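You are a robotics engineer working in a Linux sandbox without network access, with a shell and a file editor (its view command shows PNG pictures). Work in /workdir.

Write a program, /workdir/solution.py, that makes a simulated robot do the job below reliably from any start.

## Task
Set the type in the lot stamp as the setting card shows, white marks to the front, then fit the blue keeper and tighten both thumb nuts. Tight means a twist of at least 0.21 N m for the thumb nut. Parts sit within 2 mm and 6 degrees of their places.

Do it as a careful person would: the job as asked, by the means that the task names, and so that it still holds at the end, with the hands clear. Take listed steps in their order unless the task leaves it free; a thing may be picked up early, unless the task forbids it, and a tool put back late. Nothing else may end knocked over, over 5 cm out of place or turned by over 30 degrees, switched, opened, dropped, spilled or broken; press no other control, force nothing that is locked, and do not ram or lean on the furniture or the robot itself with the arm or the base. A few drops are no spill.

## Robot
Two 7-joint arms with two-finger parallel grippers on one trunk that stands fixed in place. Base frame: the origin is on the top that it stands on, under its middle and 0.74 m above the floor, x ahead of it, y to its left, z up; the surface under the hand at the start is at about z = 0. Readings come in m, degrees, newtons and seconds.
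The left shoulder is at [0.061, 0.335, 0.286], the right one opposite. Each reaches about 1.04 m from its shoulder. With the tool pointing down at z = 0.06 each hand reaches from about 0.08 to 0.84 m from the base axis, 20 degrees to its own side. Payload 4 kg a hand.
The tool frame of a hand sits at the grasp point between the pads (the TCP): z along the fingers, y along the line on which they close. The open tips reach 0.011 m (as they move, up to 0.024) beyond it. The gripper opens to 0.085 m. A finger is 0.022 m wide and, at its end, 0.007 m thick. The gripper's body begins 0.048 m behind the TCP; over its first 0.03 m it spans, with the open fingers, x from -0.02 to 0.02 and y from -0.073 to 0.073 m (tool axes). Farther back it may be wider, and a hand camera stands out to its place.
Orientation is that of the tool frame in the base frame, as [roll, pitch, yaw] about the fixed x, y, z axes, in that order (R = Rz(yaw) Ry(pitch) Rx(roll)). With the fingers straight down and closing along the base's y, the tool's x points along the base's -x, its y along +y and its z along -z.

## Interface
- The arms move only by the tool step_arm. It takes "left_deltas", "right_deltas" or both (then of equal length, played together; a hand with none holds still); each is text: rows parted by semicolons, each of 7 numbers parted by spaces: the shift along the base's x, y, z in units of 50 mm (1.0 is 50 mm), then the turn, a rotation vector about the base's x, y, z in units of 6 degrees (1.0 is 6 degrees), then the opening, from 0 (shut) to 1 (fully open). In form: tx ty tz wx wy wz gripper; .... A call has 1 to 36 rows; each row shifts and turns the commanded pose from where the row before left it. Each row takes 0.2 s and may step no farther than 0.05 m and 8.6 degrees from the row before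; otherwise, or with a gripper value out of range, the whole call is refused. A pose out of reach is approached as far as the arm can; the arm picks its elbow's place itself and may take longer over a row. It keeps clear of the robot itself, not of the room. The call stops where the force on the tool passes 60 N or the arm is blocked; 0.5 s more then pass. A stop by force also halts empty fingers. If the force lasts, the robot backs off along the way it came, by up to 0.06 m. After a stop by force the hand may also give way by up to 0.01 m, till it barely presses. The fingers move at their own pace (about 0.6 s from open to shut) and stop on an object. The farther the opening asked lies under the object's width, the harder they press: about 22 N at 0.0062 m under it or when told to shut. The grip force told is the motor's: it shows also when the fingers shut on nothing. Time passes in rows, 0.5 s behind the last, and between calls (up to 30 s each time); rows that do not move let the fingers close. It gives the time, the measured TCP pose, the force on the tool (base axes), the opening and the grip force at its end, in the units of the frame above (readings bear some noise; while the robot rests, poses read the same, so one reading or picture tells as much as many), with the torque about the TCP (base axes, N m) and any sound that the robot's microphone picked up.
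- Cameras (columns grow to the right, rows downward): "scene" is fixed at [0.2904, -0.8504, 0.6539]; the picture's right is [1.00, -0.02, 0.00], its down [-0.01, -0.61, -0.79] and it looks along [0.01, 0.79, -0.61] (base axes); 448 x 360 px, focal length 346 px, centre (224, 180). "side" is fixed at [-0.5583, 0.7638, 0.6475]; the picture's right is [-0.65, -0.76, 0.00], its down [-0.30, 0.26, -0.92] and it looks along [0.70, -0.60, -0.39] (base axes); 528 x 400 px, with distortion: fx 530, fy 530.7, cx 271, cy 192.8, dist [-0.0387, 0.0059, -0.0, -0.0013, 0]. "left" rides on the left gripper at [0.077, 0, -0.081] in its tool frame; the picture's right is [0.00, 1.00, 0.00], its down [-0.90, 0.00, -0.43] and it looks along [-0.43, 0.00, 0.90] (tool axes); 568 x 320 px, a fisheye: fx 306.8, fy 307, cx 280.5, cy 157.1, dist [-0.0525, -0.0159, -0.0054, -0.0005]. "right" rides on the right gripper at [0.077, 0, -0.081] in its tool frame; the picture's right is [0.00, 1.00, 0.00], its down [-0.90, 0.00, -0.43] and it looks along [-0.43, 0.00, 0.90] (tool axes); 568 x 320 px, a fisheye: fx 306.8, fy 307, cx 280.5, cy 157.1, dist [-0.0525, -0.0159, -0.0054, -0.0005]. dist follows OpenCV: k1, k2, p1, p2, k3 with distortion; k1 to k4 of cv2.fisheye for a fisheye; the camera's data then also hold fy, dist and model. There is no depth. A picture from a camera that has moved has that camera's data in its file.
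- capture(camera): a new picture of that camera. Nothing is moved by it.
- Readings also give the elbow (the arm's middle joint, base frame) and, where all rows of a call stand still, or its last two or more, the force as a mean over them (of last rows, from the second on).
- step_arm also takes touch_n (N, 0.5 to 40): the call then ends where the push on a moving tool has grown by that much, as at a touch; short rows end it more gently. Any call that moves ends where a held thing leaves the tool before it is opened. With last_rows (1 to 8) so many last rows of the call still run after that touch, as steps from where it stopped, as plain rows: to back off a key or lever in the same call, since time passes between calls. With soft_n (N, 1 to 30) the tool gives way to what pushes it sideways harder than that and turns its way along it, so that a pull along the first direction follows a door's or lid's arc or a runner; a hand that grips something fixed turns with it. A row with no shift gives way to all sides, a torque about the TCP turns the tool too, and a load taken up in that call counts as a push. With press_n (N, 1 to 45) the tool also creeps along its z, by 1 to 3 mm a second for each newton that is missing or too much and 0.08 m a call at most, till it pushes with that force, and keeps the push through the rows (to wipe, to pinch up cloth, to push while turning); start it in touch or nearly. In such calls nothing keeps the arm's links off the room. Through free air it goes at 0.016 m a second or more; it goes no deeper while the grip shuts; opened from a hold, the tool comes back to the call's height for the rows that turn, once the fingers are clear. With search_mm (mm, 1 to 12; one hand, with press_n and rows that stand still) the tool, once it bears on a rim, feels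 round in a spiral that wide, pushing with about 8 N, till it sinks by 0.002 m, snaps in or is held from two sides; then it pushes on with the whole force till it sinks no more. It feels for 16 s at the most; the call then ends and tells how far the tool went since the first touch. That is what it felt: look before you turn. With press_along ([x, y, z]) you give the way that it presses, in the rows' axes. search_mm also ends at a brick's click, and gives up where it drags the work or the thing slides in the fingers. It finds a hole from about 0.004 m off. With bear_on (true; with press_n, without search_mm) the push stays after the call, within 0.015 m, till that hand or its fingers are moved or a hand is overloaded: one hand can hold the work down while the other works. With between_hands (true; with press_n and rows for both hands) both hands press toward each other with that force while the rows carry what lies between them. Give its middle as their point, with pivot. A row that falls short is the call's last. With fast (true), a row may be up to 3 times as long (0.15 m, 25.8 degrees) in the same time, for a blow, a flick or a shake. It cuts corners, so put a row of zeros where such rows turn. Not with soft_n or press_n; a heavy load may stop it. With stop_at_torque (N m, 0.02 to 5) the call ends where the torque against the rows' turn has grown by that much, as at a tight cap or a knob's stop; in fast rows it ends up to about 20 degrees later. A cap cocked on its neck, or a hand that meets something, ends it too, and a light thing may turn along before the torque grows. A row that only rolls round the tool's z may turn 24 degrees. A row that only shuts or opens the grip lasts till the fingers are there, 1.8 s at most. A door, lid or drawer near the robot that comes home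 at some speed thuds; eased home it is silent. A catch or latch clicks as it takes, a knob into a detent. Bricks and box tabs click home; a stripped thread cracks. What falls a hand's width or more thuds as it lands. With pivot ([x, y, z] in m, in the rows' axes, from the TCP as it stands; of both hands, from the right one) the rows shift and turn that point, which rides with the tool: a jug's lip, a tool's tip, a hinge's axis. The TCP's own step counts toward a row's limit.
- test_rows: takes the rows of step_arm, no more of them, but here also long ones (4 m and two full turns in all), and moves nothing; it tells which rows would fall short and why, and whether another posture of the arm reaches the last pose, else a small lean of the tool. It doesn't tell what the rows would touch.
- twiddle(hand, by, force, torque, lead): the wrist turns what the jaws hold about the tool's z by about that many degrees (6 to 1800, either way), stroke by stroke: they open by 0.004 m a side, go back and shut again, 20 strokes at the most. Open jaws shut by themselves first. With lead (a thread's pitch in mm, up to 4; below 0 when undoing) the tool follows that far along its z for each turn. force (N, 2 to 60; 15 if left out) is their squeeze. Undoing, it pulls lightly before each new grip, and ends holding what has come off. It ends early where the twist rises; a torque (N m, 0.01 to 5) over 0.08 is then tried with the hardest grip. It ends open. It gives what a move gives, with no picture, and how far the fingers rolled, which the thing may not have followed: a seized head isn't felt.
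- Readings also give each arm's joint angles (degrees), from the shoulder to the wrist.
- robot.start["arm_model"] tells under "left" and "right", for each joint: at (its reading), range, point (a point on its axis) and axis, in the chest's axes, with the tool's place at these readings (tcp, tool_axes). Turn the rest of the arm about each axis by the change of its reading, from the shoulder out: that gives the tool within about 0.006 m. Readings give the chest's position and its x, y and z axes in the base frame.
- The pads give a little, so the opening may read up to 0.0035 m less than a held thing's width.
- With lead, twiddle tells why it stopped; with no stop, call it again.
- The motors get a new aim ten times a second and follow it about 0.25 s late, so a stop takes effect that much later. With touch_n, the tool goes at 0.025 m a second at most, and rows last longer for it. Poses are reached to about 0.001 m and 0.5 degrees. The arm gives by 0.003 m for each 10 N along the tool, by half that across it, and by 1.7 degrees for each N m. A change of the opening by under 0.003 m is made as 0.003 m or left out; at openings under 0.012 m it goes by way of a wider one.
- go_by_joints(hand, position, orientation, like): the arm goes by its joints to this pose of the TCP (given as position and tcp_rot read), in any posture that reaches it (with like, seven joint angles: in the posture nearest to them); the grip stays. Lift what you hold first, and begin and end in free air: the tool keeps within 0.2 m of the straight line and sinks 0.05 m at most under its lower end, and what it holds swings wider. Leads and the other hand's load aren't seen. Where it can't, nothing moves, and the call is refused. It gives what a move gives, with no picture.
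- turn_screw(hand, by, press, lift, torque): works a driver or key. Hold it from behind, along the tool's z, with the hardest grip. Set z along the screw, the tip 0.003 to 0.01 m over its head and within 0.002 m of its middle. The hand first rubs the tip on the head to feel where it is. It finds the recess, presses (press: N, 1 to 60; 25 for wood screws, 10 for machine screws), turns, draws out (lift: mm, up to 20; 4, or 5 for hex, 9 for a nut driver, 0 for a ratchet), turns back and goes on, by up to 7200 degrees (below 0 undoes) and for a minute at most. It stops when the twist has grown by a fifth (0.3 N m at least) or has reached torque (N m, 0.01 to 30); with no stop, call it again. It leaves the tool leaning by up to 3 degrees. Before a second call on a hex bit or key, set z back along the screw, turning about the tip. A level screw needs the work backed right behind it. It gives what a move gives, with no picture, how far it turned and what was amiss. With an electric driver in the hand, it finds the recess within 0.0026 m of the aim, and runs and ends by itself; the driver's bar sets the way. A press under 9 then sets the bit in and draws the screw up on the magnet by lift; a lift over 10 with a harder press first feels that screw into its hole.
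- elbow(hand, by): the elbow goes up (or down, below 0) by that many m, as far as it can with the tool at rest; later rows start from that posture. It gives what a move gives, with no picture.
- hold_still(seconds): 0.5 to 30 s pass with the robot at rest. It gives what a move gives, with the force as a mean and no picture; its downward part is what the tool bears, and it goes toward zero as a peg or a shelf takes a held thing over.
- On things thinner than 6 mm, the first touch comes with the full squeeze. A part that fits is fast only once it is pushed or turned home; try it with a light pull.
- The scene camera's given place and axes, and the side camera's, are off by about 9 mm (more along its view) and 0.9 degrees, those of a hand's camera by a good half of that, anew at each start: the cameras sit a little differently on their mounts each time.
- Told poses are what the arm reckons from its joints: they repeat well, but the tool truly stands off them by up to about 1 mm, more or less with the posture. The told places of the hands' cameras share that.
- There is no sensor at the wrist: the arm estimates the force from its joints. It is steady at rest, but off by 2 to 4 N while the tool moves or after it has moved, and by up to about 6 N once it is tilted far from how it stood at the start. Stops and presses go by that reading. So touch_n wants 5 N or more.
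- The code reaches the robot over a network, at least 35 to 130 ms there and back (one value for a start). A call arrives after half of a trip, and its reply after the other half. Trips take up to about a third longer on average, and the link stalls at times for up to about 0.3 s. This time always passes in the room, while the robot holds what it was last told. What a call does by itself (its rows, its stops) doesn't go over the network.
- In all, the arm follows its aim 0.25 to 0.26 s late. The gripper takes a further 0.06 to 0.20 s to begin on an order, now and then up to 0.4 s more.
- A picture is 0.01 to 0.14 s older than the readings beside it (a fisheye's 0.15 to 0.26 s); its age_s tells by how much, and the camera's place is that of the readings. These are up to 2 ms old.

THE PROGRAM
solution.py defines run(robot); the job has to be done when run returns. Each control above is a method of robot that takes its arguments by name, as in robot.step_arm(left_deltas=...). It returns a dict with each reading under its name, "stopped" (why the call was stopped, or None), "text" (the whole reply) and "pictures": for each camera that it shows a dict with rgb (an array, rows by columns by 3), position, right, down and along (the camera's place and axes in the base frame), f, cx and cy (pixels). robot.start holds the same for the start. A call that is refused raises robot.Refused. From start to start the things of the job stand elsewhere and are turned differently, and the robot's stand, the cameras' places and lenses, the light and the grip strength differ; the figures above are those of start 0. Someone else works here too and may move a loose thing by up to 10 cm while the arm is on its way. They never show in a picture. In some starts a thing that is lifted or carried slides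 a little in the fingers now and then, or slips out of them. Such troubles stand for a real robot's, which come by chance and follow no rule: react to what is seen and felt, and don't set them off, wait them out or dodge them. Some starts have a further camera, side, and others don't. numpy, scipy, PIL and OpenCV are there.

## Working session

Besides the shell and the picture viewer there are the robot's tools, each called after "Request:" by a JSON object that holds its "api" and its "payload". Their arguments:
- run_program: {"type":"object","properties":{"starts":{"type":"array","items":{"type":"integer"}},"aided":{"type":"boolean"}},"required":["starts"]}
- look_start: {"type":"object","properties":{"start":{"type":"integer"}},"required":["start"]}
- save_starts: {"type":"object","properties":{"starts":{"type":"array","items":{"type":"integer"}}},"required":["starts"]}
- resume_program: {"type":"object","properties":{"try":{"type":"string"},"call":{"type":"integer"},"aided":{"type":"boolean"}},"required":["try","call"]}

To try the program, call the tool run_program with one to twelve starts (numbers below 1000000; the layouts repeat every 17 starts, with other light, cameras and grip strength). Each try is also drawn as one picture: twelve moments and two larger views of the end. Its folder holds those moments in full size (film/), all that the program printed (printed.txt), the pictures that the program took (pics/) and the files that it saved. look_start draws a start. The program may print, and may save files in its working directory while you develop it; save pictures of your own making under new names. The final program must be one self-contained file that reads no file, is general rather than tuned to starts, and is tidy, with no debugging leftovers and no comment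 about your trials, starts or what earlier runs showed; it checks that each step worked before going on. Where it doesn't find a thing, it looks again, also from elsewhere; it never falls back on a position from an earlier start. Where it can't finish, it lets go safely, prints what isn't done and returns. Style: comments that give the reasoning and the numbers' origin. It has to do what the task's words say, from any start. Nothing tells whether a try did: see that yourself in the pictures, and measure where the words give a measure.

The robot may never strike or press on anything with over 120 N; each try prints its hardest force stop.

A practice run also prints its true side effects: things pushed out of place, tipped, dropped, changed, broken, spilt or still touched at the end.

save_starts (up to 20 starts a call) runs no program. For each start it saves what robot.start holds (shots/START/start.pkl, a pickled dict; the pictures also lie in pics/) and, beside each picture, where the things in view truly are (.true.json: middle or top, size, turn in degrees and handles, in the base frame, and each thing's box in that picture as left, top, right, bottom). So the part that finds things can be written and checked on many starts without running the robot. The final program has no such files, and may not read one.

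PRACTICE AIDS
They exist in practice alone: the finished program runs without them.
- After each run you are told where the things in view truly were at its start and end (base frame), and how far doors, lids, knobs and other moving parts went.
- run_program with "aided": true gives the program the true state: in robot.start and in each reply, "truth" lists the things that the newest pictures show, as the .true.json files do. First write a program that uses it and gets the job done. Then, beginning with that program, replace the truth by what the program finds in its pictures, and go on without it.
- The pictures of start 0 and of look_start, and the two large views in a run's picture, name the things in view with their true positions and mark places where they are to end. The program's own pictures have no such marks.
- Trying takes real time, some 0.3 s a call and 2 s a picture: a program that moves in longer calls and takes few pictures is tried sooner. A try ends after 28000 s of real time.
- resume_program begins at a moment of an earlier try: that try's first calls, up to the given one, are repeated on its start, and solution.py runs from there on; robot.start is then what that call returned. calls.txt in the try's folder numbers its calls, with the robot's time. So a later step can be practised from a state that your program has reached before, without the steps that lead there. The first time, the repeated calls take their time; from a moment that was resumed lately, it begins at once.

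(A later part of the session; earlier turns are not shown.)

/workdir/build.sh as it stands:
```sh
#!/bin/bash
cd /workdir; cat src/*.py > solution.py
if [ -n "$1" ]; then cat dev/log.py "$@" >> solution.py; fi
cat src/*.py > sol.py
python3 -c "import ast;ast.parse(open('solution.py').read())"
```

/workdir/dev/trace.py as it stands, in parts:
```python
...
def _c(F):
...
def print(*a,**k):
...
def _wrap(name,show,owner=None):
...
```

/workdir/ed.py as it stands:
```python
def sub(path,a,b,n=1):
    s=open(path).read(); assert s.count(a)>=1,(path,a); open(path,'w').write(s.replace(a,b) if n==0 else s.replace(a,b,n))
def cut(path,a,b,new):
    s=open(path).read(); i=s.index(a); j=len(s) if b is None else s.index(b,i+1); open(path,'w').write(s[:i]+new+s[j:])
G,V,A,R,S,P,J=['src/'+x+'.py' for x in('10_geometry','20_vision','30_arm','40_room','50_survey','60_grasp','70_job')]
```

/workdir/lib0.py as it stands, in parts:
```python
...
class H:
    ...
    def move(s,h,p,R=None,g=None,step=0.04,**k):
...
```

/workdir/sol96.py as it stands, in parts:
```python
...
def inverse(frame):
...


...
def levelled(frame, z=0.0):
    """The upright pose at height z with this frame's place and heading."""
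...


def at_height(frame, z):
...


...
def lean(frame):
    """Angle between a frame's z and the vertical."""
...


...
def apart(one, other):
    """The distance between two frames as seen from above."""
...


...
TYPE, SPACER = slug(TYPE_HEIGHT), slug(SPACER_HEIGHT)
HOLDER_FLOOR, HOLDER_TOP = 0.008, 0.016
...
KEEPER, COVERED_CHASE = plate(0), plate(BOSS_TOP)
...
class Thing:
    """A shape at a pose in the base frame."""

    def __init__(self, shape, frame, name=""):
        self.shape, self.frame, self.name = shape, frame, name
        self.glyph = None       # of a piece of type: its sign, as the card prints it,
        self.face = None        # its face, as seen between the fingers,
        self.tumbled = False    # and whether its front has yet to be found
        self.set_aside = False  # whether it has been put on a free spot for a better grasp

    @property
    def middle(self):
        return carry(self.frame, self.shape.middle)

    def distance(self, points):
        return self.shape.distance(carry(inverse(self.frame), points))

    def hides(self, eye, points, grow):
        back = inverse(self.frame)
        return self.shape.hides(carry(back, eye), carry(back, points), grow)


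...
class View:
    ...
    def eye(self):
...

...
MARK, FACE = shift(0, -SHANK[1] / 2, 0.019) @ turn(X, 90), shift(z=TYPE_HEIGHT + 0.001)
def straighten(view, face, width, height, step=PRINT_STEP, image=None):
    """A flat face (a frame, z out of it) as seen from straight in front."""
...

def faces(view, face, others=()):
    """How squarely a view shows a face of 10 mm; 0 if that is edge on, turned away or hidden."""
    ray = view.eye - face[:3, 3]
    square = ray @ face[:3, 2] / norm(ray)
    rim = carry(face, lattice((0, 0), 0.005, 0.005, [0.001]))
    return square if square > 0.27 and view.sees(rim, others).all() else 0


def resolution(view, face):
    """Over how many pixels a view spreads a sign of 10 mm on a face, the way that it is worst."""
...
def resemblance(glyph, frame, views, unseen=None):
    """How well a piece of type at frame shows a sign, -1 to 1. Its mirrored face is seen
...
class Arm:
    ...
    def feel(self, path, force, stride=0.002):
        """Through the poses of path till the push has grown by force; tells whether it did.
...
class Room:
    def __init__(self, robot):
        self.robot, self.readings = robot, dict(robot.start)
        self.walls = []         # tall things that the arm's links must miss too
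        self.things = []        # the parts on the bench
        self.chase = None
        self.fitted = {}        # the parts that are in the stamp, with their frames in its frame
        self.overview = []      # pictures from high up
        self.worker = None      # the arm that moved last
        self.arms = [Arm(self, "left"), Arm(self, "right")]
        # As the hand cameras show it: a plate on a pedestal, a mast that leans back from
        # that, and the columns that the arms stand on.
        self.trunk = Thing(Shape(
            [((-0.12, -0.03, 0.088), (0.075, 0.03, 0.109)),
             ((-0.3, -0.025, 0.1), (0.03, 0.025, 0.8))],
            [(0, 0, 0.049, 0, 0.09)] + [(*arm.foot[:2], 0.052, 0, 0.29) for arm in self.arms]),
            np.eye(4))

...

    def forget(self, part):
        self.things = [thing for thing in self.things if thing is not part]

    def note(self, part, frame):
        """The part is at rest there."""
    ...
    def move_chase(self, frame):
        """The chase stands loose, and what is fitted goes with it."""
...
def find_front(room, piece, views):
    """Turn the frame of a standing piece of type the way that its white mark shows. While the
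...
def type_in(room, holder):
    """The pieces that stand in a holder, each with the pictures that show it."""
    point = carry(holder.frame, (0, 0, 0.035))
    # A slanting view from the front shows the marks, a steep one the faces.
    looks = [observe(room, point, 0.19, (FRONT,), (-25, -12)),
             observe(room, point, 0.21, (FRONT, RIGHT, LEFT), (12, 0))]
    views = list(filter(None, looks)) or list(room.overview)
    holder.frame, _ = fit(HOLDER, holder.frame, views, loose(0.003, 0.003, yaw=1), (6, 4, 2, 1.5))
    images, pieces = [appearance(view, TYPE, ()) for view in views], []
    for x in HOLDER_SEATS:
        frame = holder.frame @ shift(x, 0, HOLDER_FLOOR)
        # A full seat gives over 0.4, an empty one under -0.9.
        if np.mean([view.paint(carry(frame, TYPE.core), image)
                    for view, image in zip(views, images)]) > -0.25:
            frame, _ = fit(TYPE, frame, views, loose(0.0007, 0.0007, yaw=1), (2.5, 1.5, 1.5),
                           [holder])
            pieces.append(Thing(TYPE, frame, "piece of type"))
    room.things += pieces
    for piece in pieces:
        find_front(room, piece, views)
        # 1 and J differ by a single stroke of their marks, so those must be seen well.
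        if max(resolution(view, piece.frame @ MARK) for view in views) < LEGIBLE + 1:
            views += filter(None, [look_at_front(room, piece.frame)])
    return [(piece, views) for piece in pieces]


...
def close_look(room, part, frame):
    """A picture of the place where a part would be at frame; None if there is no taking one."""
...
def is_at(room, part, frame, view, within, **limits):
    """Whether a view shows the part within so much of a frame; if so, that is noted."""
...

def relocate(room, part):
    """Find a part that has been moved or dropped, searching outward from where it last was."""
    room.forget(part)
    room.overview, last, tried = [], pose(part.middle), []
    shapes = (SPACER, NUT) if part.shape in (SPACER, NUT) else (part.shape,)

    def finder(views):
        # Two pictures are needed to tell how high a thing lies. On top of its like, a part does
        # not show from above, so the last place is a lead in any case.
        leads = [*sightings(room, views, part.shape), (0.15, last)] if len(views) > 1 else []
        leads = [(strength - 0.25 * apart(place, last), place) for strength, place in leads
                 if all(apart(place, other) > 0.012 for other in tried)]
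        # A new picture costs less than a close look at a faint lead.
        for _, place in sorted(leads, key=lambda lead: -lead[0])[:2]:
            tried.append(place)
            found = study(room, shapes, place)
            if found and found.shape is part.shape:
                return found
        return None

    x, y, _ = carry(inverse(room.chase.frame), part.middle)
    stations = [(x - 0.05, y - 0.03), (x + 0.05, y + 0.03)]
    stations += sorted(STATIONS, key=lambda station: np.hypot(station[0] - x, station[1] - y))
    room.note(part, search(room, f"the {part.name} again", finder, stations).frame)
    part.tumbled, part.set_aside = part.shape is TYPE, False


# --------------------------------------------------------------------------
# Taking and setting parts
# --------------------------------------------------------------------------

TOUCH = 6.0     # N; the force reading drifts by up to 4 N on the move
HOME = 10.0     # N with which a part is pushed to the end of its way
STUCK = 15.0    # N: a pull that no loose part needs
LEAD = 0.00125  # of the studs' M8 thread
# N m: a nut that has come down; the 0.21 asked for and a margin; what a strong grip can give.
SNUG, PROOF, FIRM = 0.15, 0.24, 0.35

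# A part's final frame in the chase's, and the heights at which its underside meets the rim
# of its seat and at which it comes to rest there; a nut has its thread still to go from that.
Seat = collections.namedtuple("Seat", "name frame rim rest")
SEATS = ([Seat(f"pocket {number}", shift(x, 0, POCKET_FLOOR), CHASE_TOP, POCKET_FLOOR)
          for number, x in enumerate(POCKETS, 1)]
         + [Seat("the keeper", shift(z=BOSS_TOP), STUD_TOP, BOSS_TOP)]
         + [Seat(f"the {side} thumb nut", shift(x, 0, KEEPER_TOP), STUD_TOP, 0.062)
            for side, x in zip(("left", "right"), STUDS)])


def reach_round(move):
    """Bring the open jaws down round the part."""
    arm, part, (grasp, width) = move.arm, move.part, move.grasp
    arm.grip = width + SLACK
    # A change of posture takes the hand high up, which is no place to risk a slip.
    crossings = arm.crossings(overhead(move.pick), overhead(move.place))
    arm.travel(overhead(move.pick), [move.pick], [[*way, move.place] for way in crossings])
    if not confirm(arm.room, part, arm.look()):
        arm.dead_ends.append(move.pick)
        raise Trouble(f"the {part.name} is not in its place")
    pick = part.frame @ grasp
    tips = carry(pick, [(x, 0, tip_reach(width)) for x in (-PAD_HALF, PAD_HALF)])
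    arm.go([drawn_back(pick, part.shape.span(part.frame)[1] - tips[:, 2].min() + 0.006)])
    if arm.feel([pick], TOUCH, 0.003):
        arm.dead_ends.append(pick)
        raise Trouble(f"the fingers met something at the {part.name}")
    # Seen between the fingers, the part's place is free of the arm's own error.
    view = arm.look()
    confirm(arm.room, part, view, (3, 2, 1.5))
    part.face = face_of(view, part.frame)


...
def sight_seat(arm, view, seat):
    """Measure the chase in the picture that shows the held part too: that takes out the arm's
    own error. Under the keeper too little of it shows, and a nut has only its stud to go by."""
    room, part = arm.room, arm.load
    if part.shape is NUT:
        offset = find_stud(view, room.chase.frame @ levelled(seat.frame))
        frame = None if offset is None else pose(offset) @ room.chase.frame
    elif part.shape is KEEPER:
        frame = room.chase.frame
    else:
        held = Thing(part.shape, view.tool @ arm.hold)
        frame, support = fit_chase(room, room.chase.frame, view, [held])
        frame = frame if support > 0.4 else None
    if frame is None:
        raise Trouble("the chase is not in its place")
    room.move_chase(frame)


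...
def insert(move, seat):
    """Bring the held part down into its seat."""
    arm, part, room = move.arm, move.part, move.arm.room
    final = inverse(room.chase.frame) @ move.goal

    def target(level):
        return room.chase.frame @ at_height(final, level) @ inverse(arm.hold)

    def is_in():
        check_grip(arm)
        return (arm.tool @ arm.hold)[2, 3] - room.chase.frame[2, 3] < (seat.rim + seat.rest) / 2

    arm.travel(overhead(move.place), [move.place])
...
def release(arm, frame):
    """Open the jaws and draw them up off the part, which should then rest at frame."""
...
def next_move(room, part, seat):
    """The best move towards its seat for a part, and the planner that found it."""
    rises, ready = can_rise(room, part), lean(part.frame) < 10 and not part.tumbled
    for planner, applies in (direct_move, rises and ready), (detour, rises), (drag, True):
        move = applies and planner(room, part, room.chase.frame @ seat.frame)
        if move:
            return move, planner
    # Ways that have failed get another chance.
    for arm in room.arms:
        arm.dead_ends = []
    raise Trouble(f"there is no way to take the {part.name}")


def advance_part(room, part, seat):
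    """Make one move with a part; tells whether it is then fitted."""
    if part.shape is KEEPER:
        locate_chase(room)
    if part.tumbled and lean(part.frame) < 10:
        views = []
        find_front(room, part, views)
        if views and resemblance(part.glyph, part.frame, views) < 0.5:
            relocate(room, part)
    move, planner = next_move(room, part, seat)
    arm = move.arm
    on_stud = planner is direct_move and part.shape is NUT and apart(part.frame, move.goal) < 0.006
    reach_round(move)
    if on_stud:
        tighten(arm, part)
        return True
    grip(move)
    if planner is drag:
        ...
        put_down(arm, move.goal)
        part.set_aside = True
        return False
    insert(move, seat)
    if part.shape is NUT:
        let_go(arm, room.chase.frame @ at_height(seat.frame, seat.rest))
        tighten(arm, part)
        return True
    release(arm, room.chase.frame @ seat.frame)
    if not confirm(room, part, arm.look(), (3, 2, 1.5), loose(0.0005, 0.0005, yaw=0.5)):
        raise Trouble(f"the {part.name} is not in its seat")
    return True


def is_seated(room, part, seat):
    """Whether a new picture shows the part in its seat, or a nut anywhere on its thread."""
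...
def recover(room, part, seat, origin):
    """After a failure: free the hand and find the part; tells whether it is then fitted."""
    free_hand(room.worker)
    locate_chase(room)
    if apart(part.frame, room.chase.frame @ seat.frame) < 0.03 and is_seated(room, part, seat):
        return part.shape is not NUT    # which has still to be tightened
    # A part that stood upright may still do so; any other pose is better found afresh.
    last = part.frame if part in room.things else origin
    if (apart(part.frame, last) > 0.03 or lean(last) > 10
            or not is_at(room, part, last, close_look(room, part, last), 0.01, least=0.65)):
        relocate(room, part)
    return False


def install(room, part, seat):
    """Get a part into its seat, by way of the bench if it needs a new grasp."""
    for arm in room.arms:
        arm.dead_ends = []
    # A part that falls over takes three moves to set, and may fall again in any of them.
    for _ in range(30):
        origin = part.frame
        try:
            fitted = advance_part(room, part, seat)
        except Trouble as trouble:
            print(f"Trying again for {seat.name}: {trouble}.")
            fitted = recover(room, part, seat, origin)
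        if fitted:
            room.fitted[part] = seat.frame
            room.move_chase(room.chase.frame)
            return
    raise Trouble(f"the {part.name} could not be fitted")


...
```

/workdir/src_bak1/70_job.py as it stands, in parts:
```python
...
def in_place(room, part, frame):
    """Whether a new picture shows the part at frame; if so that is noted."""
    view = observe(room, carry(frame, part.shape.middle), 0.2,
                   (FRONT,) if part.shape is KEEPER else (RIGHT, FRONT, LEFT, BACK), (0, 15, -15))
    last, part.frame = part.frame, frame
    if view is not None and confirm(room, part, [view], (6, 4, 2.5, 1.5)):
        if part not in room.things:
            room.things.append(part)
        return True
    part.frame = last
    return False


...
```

```bash
cd /workdir && cat > e.py <<'EOF'
from ed import *
sub(G,'''        self.glyph = None       # of a piece of type: its sign, as the card prints it,
''','''        self.glyph = None       # of a piece of type: its sign, as the card prints it,
        self.home = None        # its frame in its holder's pocket,
''')
sub(V,'''def faces(view, face, others=()):''','''def own_glyph(frame, views):
    """The sign of a piece of type that the card may not show, taken from its mirrored face."""
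    view = max(views, key=lambda view: resolution(view, frame @ FACE))
    grey = straighten(view, frame @ FACE, 0.0095, 0.0117).mean(2)[:, ::-1]
    return np.maximum(grey - np.percentile(grey, 20), 0).astype(np.float32)


def faces(view, face, others=()):''')
sub(R,'''        self.chase = None
''','''        self.type = []          # every piece of type, whether its place is known or not
        self.chase = None
''')
sub(R,'''    def forget(self, part):''','''    @property
    def loose_type(self):
        return [piece for piece in self.type if piece not in self.fitted]

    def forget(self, part):''')
sub(S,'''    room.things += pieces
    for piece in pieces:
        find_front(room, piece, views)
''','''    room.things += pieces
    room.type += pieces
    for piece in pieces:
        find_front(room, piece, views)
        piece.home, piece.glyph = piece.frame, own_glyph(piece.frame, views)
''')
sub(J,'''def relocate(room, part):
    """Find a part that has been moved or dropped, searching outward from where it last was."""
''','''def seek(room, part):
    """Find a part that has left its place, searching outward from where it last was."""
''')
sub(J,'''    part.tumbled, part.set_aside = part.shape is TYPE, False

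''','''    part.tumbled, part.set_aside = part.shape is TYPE, False


def roll_call(room):
    """Look at the type that is not yet set; gives the pieces that have left their places."""
    views, missing = [], []
    for piece in [piece for piece in room.loose_type if piece in room.things]:
        if not any(is_at(room, piece, piece.frame, view, 0.006) for view in views):
            view = close_look(room, piece, piece.frame)
            views.insert(0, view)
            if view and not is_at(room, piece, piece.frame, view, 0.006):
                room.forget(piece)
                piece.tumbled = True
                missing.append(piece)
    return missing


def relocate(room, part):
    """Find a part again and, if it fell from the hand, any type that it has knocked over."""
    missing = [] if part in room.things else roll_call(room)
    seek(room, part)
    for piece in missing:
        try:
            seek(room, piece)
        except Trouble as trouble:
            # The job can go on till that piece's turn comes, and it is sought anew then.
            print(f"Some type has been knocked over, and I {trouble}.")


def identify(room, piece):
    """Find the front of a piece of type that stands again. Lying, all pieces look alike, so it
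    may turn out to be another one that fell; the right one is then sought in that one's place."""
    views, rivals = [], [other for other in room.loose_type if other.tumbled]
    find_front(room, piece, views)
    if views:
        score, other = max(((resemblance(other.glyph, piece.frame, views), other)
                            for other in rivals), key=lambda result: result[0])
        if score >= 0.5:
            piece.frame, other.frame, other.tumbled = other.frame, piece.frame, piece.tumbled
            room.note(other, other.frame)
        if score < 0.5 or other is not piece:
            seek(room, piece)


def is_home(room, piece):
    """Whether a piece of type stands in its pocket of the holder, which is 8 mm deep."""
    return (piece in room.things and lean(piece.frame) < 10
            and apart(piece.frame, piece.home) < 0.007 and piece.frame[2, 3] < HOLDER_TOP - 0.004)

''')
sub(J,'''# of its seat and at which it comes to rest there; a nut has its thread still to go from that.
Seat = collections.namedtuple("Seat", "name frame rim rest")''','''# of its seat and at which it comes to rest there; a nut has its thread still to go from that.
# A fixed seat is one in a holder, which is screwed down; its frame is in the base frame.
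Seat = collections.namedtuple("Seat", "name frame rim rest fixed", defaults=[False])''')
sub(J,'''def reach_round(move):''','''def base_of(room, seat):
    return np.eye(4) if seat.fixed else room.chase.frame


def reach_round(move):''')
sub(J,'''    own error. Under the keeper too little of it shows, and a nut has only its stud to go by."""
''','''    own error. Under the keeper too little of it shows, and a nut has only its stud to go by.
    A holder's pocket has 1.2 mm of play all round, and is found by feel."""
''')
sub(J,'''    elif part.shape is KEEPER:
        frame = room.chase.frame
''','''    elif part.shape is KEEPER or seat.fixed:
        frame = room.chase.frame
''')
sub(J,'''    final = inverse(room.chase.frame) @ move.goal
''','''    final = inverse(base_of(room, seat)) @ move.goal
''')
sub(J,'''        return room.chase.frame @ at_height(final, level) @ inverse(arm.hold)
''','''        return base_of(room, seat) @ at_height(final, level) @ inverse(arm.hold)
''')
sub(J,'''planner(room, part, room.chase.frame @ seat.frame)''','''planner(room, part, base_of(room, seat) @ seat.frame)''')
sub(J,'''    if part.tumbled and lean(part.frame) < 10:
        views = []
        find_front(room, part, views)
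        if views and resemblance(part.glyph, part.frame, views) < 0.5:
            relocate(room, part)
''','''    if part not in room.things:
        seek(room, part)
    if part.tumbled and lean(part.frame) < 10:
        identify(room, part)
''')
sub(J,'''    release(arm, room.chase.frame @ seat.frame)
''','''    felt = levelled(arm.tool @ arm.hold, seat.rest)
    release(arm, felt if seat.fixed else room.chase.frame @ seat.frame)
''')
sub(J,'''    if apart(part.frame, room.chase.frame @ seat.frame) < 0.03 and is_seated(room, part, seat):
''','''    if (not seat.fixed and apart(part.frame, room.chase.frame @ seat.frame) < 0.03
            and is_seated(room, part, seat)):
''')
sub(J,'''        relocate(room, part)
    return False
''','''        relocate(room, part)
    return seat.fixed and is_home(room, part)
''')
sub(J,'''            room.fitted[part] = seat.frame
            room.move_chase(room.chase.frame)
            return
''','''            return
''')
sub(J,'''            install(room, part, seat)
        print("The stamp is set, the keeper is on and both nuts are tight.")
    except Trouble as trouble:
        left = ", ".join(seat.name for seat in SEATS[len(room.fitted):])
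''','''            install(room, part, seat)
            room.fitted[part] = seat.frame
            room.move_chase(room.chase.frame)
        print("The stamp is set, the keeper is on and both nuts are tight.")
        # The card wants spare type to stay in its holder. Putting one back may upset another.
        for piece in 2 * room.loose_type:
            if not is_home(room, piece):
                install(room, piece, Seat("spare type", piece.home, HOLDER_TOP, HOLDER_FLOOR, True))
    except Trouble as trouble:
        left = ", ".join(seat.name for seat in SEATS[len(room.fitted):]) or "putting spares back"
''')
EOF
python3 e.py && cat dev/trace.py dev/stress.py dev/only.py dev/rep.py dev/log.py | head -250; cat t64.py
```

```text
import time as _time
_R=[None]
def _t(): return '%6.1f #%d'%(_R[0].readings['time'],_R[0].robot.n)
def _c(F):
    F=inverse(_R[0].chase.frame)@F; return '(%.1f %.1f %.1f|%.1f %.1f)'%(*(F[:3,3]*1000),heading(F),lean(F))
def _six(F): return '(%.1f %.1f %.1f|%.1f %.1f %.1f)'%(*(F[:3,3]*1000),*np.degrees(difference(np.eye(4),F)[1]))
def _nm(s): return [k for k,v in globals().items() if v is s and k.isupper()][0]
_F=open('trace.txt','w')
def _p(*a): print(*a,file=_F,flush=True)
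_print=print
def print(*a,**k):
    _print(*a,**k)
    if 'file' not in k and _R[0]: _p(_t(),'>>>',*a)
def _wrap(name,show,owner=None):
    f=getattr(owner,name) if owner else globals()[name]
    def g(*a,**k):
        try: r=f(*a,**k)
        except Trouble as e: _p(_t(),name,'TROUBLE',e); raise
        s=show(r,*a,**k)
        if s is not None: _p(_t(),name,s)
        return r
    if owner: setattr(owner,name,g)
    else: globals()[name]=g
_L={}
def _keep(key,i=None):
    def show(r,*a,**k): _L.setdefault(key,[]).append(r if i is None else r[i]); del _L[key][:-4]
    return show
def _last(key): v=_L.pop(key,[]); return key+' '+' '.join('%.2f'%x for x in v)
_wrap('fit',_keep('sup',1)); _wrap('likeness',_keep('like'))
_wrap('find_chase',lambda r,room:(room.chase.frame[:2,3].round(3),round(heading(room.chase.frame))))
_wrap('calibrate',lambda r,arm,c,v,*o:'%s n=%d sup %.2f %s'%(arm.name,len(v),r[1],(arm.mount_error[:3,3]*1000).round(1)))
_wrap('recognise',lambda r,sh,p,v,*a:(_L.clear(),'%s n=%d cov %.2f sup %.2f %s'%(_nm(r[0].shape),len(v),r[1],r[2],_c(r[0].frame)) if r[0] else 'None')[1])
_wrap('sightings',lambda r,room,v,sh:'n=%d '%len(v)+' '.join('%.2f(%.0f %.0f %.0f)'%(s,*(inverse(room.chase.frame)@p)[:3,3]*1000) for s,p in r[:5]) if room.fitted or len(v)!=4 or not any(t.shape in(SPACER,NUT) for t in room.things) else None)
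_wrap('find_stud',lambda r,v,top:'None' if r is None else (r@top[:3,:3]*1000).round(1))
_wrap('look_down',lambda r,room,p,*a:carry(inverse(room.chase.frame),p).round(2))
_wrap('find_keeper',lambda r,*a:_c(r))
_wrap('confirm',lambda r,room,p,*a,**k:'%s %s %s %s'%(r,_c(p.frame),_last('sup'),_last('like')))
_wrap('sight_load',lambda r,arm,*a:'%s hold %s %s %s'%(_c(arm.tool@arm.hold),_six(DOWN@arm.hold),_last('sup'),_last('like')))
_wrap('sight_seat',lambda r,arm,*a:'%s chase %s'%(_last('sup'),(*(_R[0].chase.frame[:2,3]*1000).round(1).tolist(),round(float(heading(_R[0].chase.frame)),2))))
_wrap('lift',lambda r,arm:'hold %s w %.1f'%(_six(DOWN@arm.hold),arm.opening*1000))
_wrap('locate_chase',lambda r,room:'%s %s'%(_last('sup'),(*(_R[0].chase.frame[:2,3]*1000).round(1).tolist(),round(float(heading(_R[0].chase.frame)),2))))
_wrap('next_move',lambda r,room,part,seat:'== %s %s %s %d/%d %s'%(seat.name,part.name,r[0].arm.name,round(slant(r[0].pick)),round(slant(r[0].place)),'' if r[1] is direct_move else 'DETOUR' if r[1] is detour else 'DETOUR drag %s -> %s @%s'%(_c(part.frame),_c(r[0].goal),_six(r[0].grasp.tool))) if _R[0].fitted or seat is SEATS[0] or r[1] is not direct_move or r[0].arm is not room.worker else None)
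_wrap('insert',lambda r,move,seat:'%s F %s'%(_c(move.arm.tool@move.arm.hold),move.arm.reading('force')))
_wrap('wiggle',lambda r,arm,R:'%s %s'%(R,_c(arm.tool@arm.hold)))
for _n in('reach_round','put_down','tighten','free_hand','relocate','install','recover','is_seated'): _wrap(_n,lambda r,*a,_n=_n,**k:None if _n in('reach_round','install') else r or '')
_wrap('call',lambda r,arm,c,**k:'%s %s %s %s'%(arm.name,c,(round(float(k["by"])),k["torque"],r.get('fingers rolled'),arm.reading('position')) if c=='twiddle' else '',r['stopped'] or ''),Arm)
_lsa=linear_sum_assignment
def linear_sum_assignment(S,maximize):
    a,b=_lsa(S,maximize=maximize); tot=S[a,b].sum(); m=[]
    for i,j in zip(a,b):
        S2=S.copy(); S2[i,j]=-9; x,y=_lsa(S2,maximize=True); m.append(tot-S2[x,y].sum())
    _p(_t(),'raw1',np.sort(S[0])[::-1][:3].round(2)); _p(_t(),'scores',S[a,b].round(2),'margins',np.round(m,2)); return a,b
_Room=Room
def Room(robot):
    _R[0]=_Room(_Log(robot)); return _R[0]
def _seat_name(p):
    x,y=carry(inverse(_R[0].chase.frame),p.frame[:3,3])[:2]
    try: return ('KPR??'[round((x-.216)/.042)] if x>0 else ('12345' if y<-.03 else '7CFGJ')[round((x+.384)/.042)])
    except IndexError: return '?'
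_wrap('survey',lambda r,room:''.join('_' if p.shape is SPACER else _seat_name(p)+('' if p.frame[:3,0]@room.chase.frame[:3,0]>0 else '!') for p in r[:12]))
_wrap('find_front',lambda r,room,p,v:'%s %.2f %s'%(_c(p.frame),marking(p.frame,v,room.around(p)),p.tumbled) if room.fitted or p.tumbled or marking(p.frame,v,room.around(p))<.09 or p.frame[:3,0]@room.chase.frame[:3,0]<0 else None)
_wrap('follow_face',_keep('like',1))
_wrap('sight_nut',lambda r,room,nut,v:'%s %s %s %s'%(r,_c(nut.frame),_last('sup'),_last('like')))
_wrap('check_row',lambda r,room:' '.join(_M))
_M=[]
_wrap('marking',lambda r,f,v,o:_M.append('%s/%.2f'%(_last('like')[-4:],r)) if len(_R[0].fitted)==12 else None)
_wrap('look_at_front',lambda r,room,f:'%s %.2f'%(r.arm.name,faces(r,f@MARK)) if r else 'None')
# dev only: let go of the load now and then, in the middle of a move
_rng=np.random.default_rng(); _plan={}; _play=Arm.play; _lift=lift
RATE={TYPE:.25,SPACER:.35,NUT:.45,KEEPER:.45}
def lift(arm):
    _plan.clear()
    if _rng.random()<RATE[arm.load.shape]: _plan['rows']=int(_rng.uniform(2,32))
    return _lift(arm)
def _stress(self,steps,**k):
    if self.load is not None and 'rows' in _plan and np.any(steps):
        n=_plan['rows']
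        if n>=len(steps): _plan['rows']-=len(steps)
        else:
            _plan.clear(); r=_play(self,steps[:n],**k) if n else None
            if r: return r
            part=self.load; self.load=None; self.grip=self.opening+.006; _p(_t(),'DROP at',_c(self.tool@self.hold))
            _play(self,(list(steps[n:n+2])+[np.zeros(6)]*3)[:4]); self.grip=0; self.load=part
            raise Trouble(f"the {part.name} has slipped out of the fingers")
    return _play(self,steps,**k)
Arm.play=_stress
# dev only: the survey alone
def run(robot):
    room=Room(robot)
    try: survey(room)
    except Trouble as e: print('Stopped',e)
REPLAY=('053_start61',452)


import pickle as _pickle
REPLAY=None
class _Log:
    def __init__(s, robot):
        s._r=robot; s.start=robot.start; s.Refused=robot.Refused; s.f=open('log.pkl','wb'); s.n=0; s.old=[]
        if REPLAY:
            f=open('/workdir/runs/%s/log.pkl'%REPLAY[0],'rb'); s.start=_pickle.load(f)[2]; n=0
            while n<REPLAY[1]:
                s.old.append(_pickle.load(f)); n+=not isinstance(s.old[-1][2],str)
        s.truth=s.start.get('truth')
        _pickle.dump(('start',{},s.start),s.f)
    def __getattr__(s,name):
        f=getattr(s._r,name)
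        def call(**k):
            try:
                if s.old:
                    n,k,r=s.old.pop(0); assert n==name,('replay',s.n,n,name)
                    if isinstance(r,str): raise s.Refused(r)
                else: r=f(**k)
            except s.Refused as e:
                _pickle.dump((name,k,str(e)),s.f); print('   REFUSED',name,e); raise
            s.n+=1; s.truth=r.get('truth',s.truth)
            _pickle.dump((name,k,r),s.f); s.f.flush(); return r
        return call
import sol96 as S, numpy as np, cv2, time
from replay import Replay
calls=[]; R=[]
_r=S.recognise
def rec(sh,p,v,k):
    r=_r(sh,p,v,k)
    if sh[0] is S.TYPE: calls.append((sh,p,list(v),[S.Thing(t.shape,t.frame.copy(),t.name) for t in k],r,R[0].readings['time']))
    if R[0].readings['time']>935: raise KeyboardInterrupt
    return r
S.recognise=rec
_R=S.Room
def Room(robot): R.append(_R(robot)); return R[0]
S.Room=Room
try: S.run(Replay('055_start96'))
except KeyboardInterrupt: pass
C=R[0].chase.frame
def c(F): F=S.inverse(C)@F; return '(%.1f %.1f %.1f|%.1f %.1f)'%(*(F[:3,3]*1000),S.heading(F),S.lean(F))
tiles=[]
for sh,p,v,k,r,t in calls:
    if t<700: continue
    k2=[x for x in k if not(x.shape is S.TYPE and abs((S.inverse(C)@x.frame)[0,3]+.342)<.01 and (S.inverse(C)@x.frame)[1,3]>0)]
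    r2=_r(sh,p,v,k2); print(t,len(v),len(k),len(k2),c(r[0].frame),np.round(r[1:],2),'->',c(r2[0].frame),np.round(r2[1:],2))
    if len(v)==4:
      for w in v:
        im=cv2.resize(w.rgb.astype(np.uint8)[...,::-1].copy(),None,fx=3,fy=3,interpolation=cv2.INTER_CUBIC)
        for x in w.project(S.carry(r2[0].frame,S.TYPE.points)): cv2.circle(im,(int(x[0]*3+1),int(x[1]*3+1)),1,(255,0,255),-1)
        u=w.project(r2[0].middle)*3; tiles.append(cv2.getRectSubPix(im,(360,360),tuple(map(float,u))))
cv2.imwrite('m.png',np.vstack([np.hstack(tiles[i:i+4]) for i in range(0,len(tiles),4)]))
```

```bash
cd /workdir && cat >> dev/trace.py <<'EOF'
_wrap('roll_call',lambda r,room:'missing %s'%[_c(p.frame) for p in r])
_wrap('identify',lambda r,room,p:'%s %s'%(_c(p.frame),p.tumbled))
_wrap('seek',lambda r,room,p:_c(p.frame))
EOF
echo "REPLAY=('055_start96',450)" > dev/rep.py; ./build.sh dev/trace.py dev/rep.py; sed -n 445,456p runs/055_start96/calls.txt | cut -c1-150
```

```text
445 728.3 s step_arm
446 729.1 s step_arm
447 729.2 s test_rows
448 734.5 s step_arm
449 735.7 s hold_still
450 735.7 s capture
451 737.3 s test_rows
452 743.1 s step_arm
453 744.2 s hold_still
454 744.3 s capture
455 744.4 s test_rows
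456 748.1 s step_arm
```

Request:
{"api": "resume_program", "payload": {"try": "055_start96", "call": 450}}

```text
start 96: the program ran to its end; ended at 2517 s after 825 calls; force stops 0; side effects: none; picture: runs/056_start96/film.png
truly, at the start (base frame, m): letter p type middle [0.405, -0.388, 0.027], turned -90.0 degrees; figure seven type middle [0.405, 0.254, 0.027], turned -90.0 degrees; brass spacer middle [0.264, -0.254, 0.014], turned -168.0 degrees; figure two type middle [0.295, 0.212, 0.027], turned -90.0 degrees; figure five type middle [0.295, 0.086, 0.027], turned -90.0 degrees; figure four type middle [0.295, 0.128, 0.027], turned -90.0 degrees; figure three type middle [0.295, 0.17, 0.027], turned -90.0 degrees; brass spacer middle [0.455, -0.308, 0.017], turned -28.0 degrees; letter g type middle [0.405, 0.128, 0.027], turned -90.0 degrees; letter r type middle [0.405, -0.43, 0.027], turned -90.0 degrees; letter k type middle [0.405, -0.346, 0.027], turned -90.0 degrees; figure one type middle [0.295, 0.254, 0.027], turned -90.0 degrees; keeper plate middle [0.257, -0.187, 0.004], turned -78.0 degrees; thumb nut middle [0.171, -0.244, 0.008], turned -98.0 degrees; thumb nut middle [0.207, -0.431, 0.008], turned -86.0 degrees; setting card middle [0.589, -0.101, 0.133], turned -92.0 degrees
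truly, at the end (base frame, m): letter p type middle [0.375, -0.223, 0.039], turned -90.0 degrees; figure seven type middle [0.376, -0.206, 0.039], turned -90.0 degrees; brass spacer middle [0.375, -0.104, 0.037], turned 90.0 degrees; figure two type middle [0.375, -0.173, 0.039], turned -90.0 degrees; figure five type middle [0.375, -0.156, 0.039], turned -90.0 degrees; figure four type middle [0.376, -0.138, 0.039], turned -90.0 degrees; figure three type middle [0.375, -0.121, 0.039], turned -90.0 degrees; brass spacer middle [0.376, -0.19, 0.037], turned 90.0 degrees; letter g type middle [0.375, -0.087, 0.039], turned -91.0 degrees; letter r type middle [0.375, -0.071, 0.039], turned -91.0 degrees; letter k type middle [0.376, -0.053, 0.039], turned -90.0 degrees; figure one type middle [0.376, -0.036, 0.039], turned -90.0 degrees; keeper plate middle [0.376, -0.13, 0.05], turned 90.0 degrees; thumb nut middle [0.375, -0.252, 0.062], turned 138.0 degrees; thumb nut middle [0.375, -0.008, 0.062], turned 128.0 degrees; letter c type middle [0.404, 0.211, 0.027], turned -89.0 degrees
Trying again for pocket 6: the piece of type has slipped.
Trying again for pocket 11: the piece of type has slipped out of the fingers.
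Trying again for pocket 11: the piece of type has slipped out of the fingers.
Trying again for pocket 11: the left arm finds no way to [0.155 0.005 0.15 ].
Trying again for pocket 11: the left arm finds no way to [ 0.047 -0.216  0.125].
Trying again for pocket 11: the right arm finds no way to [ 0.047 -0.216  0.125].
Trying again for pocket 11: the right arm finds no way to [ 0.046 -0.218  0.125].
Trying again for pocket 11: the left arm finds no way to [ 0.046 -0.217  0.125].
Trying again for pocket 11: the piece of type has slipped out of the fingers.
Trying again for the left thumb nut: the thumb nut has slipped out of the fingers.
Trying again for the right thumb nut: the thumb nut has slipped out of the fingers.
The stamp is set, the keeper is on and both nuts are tight.
```

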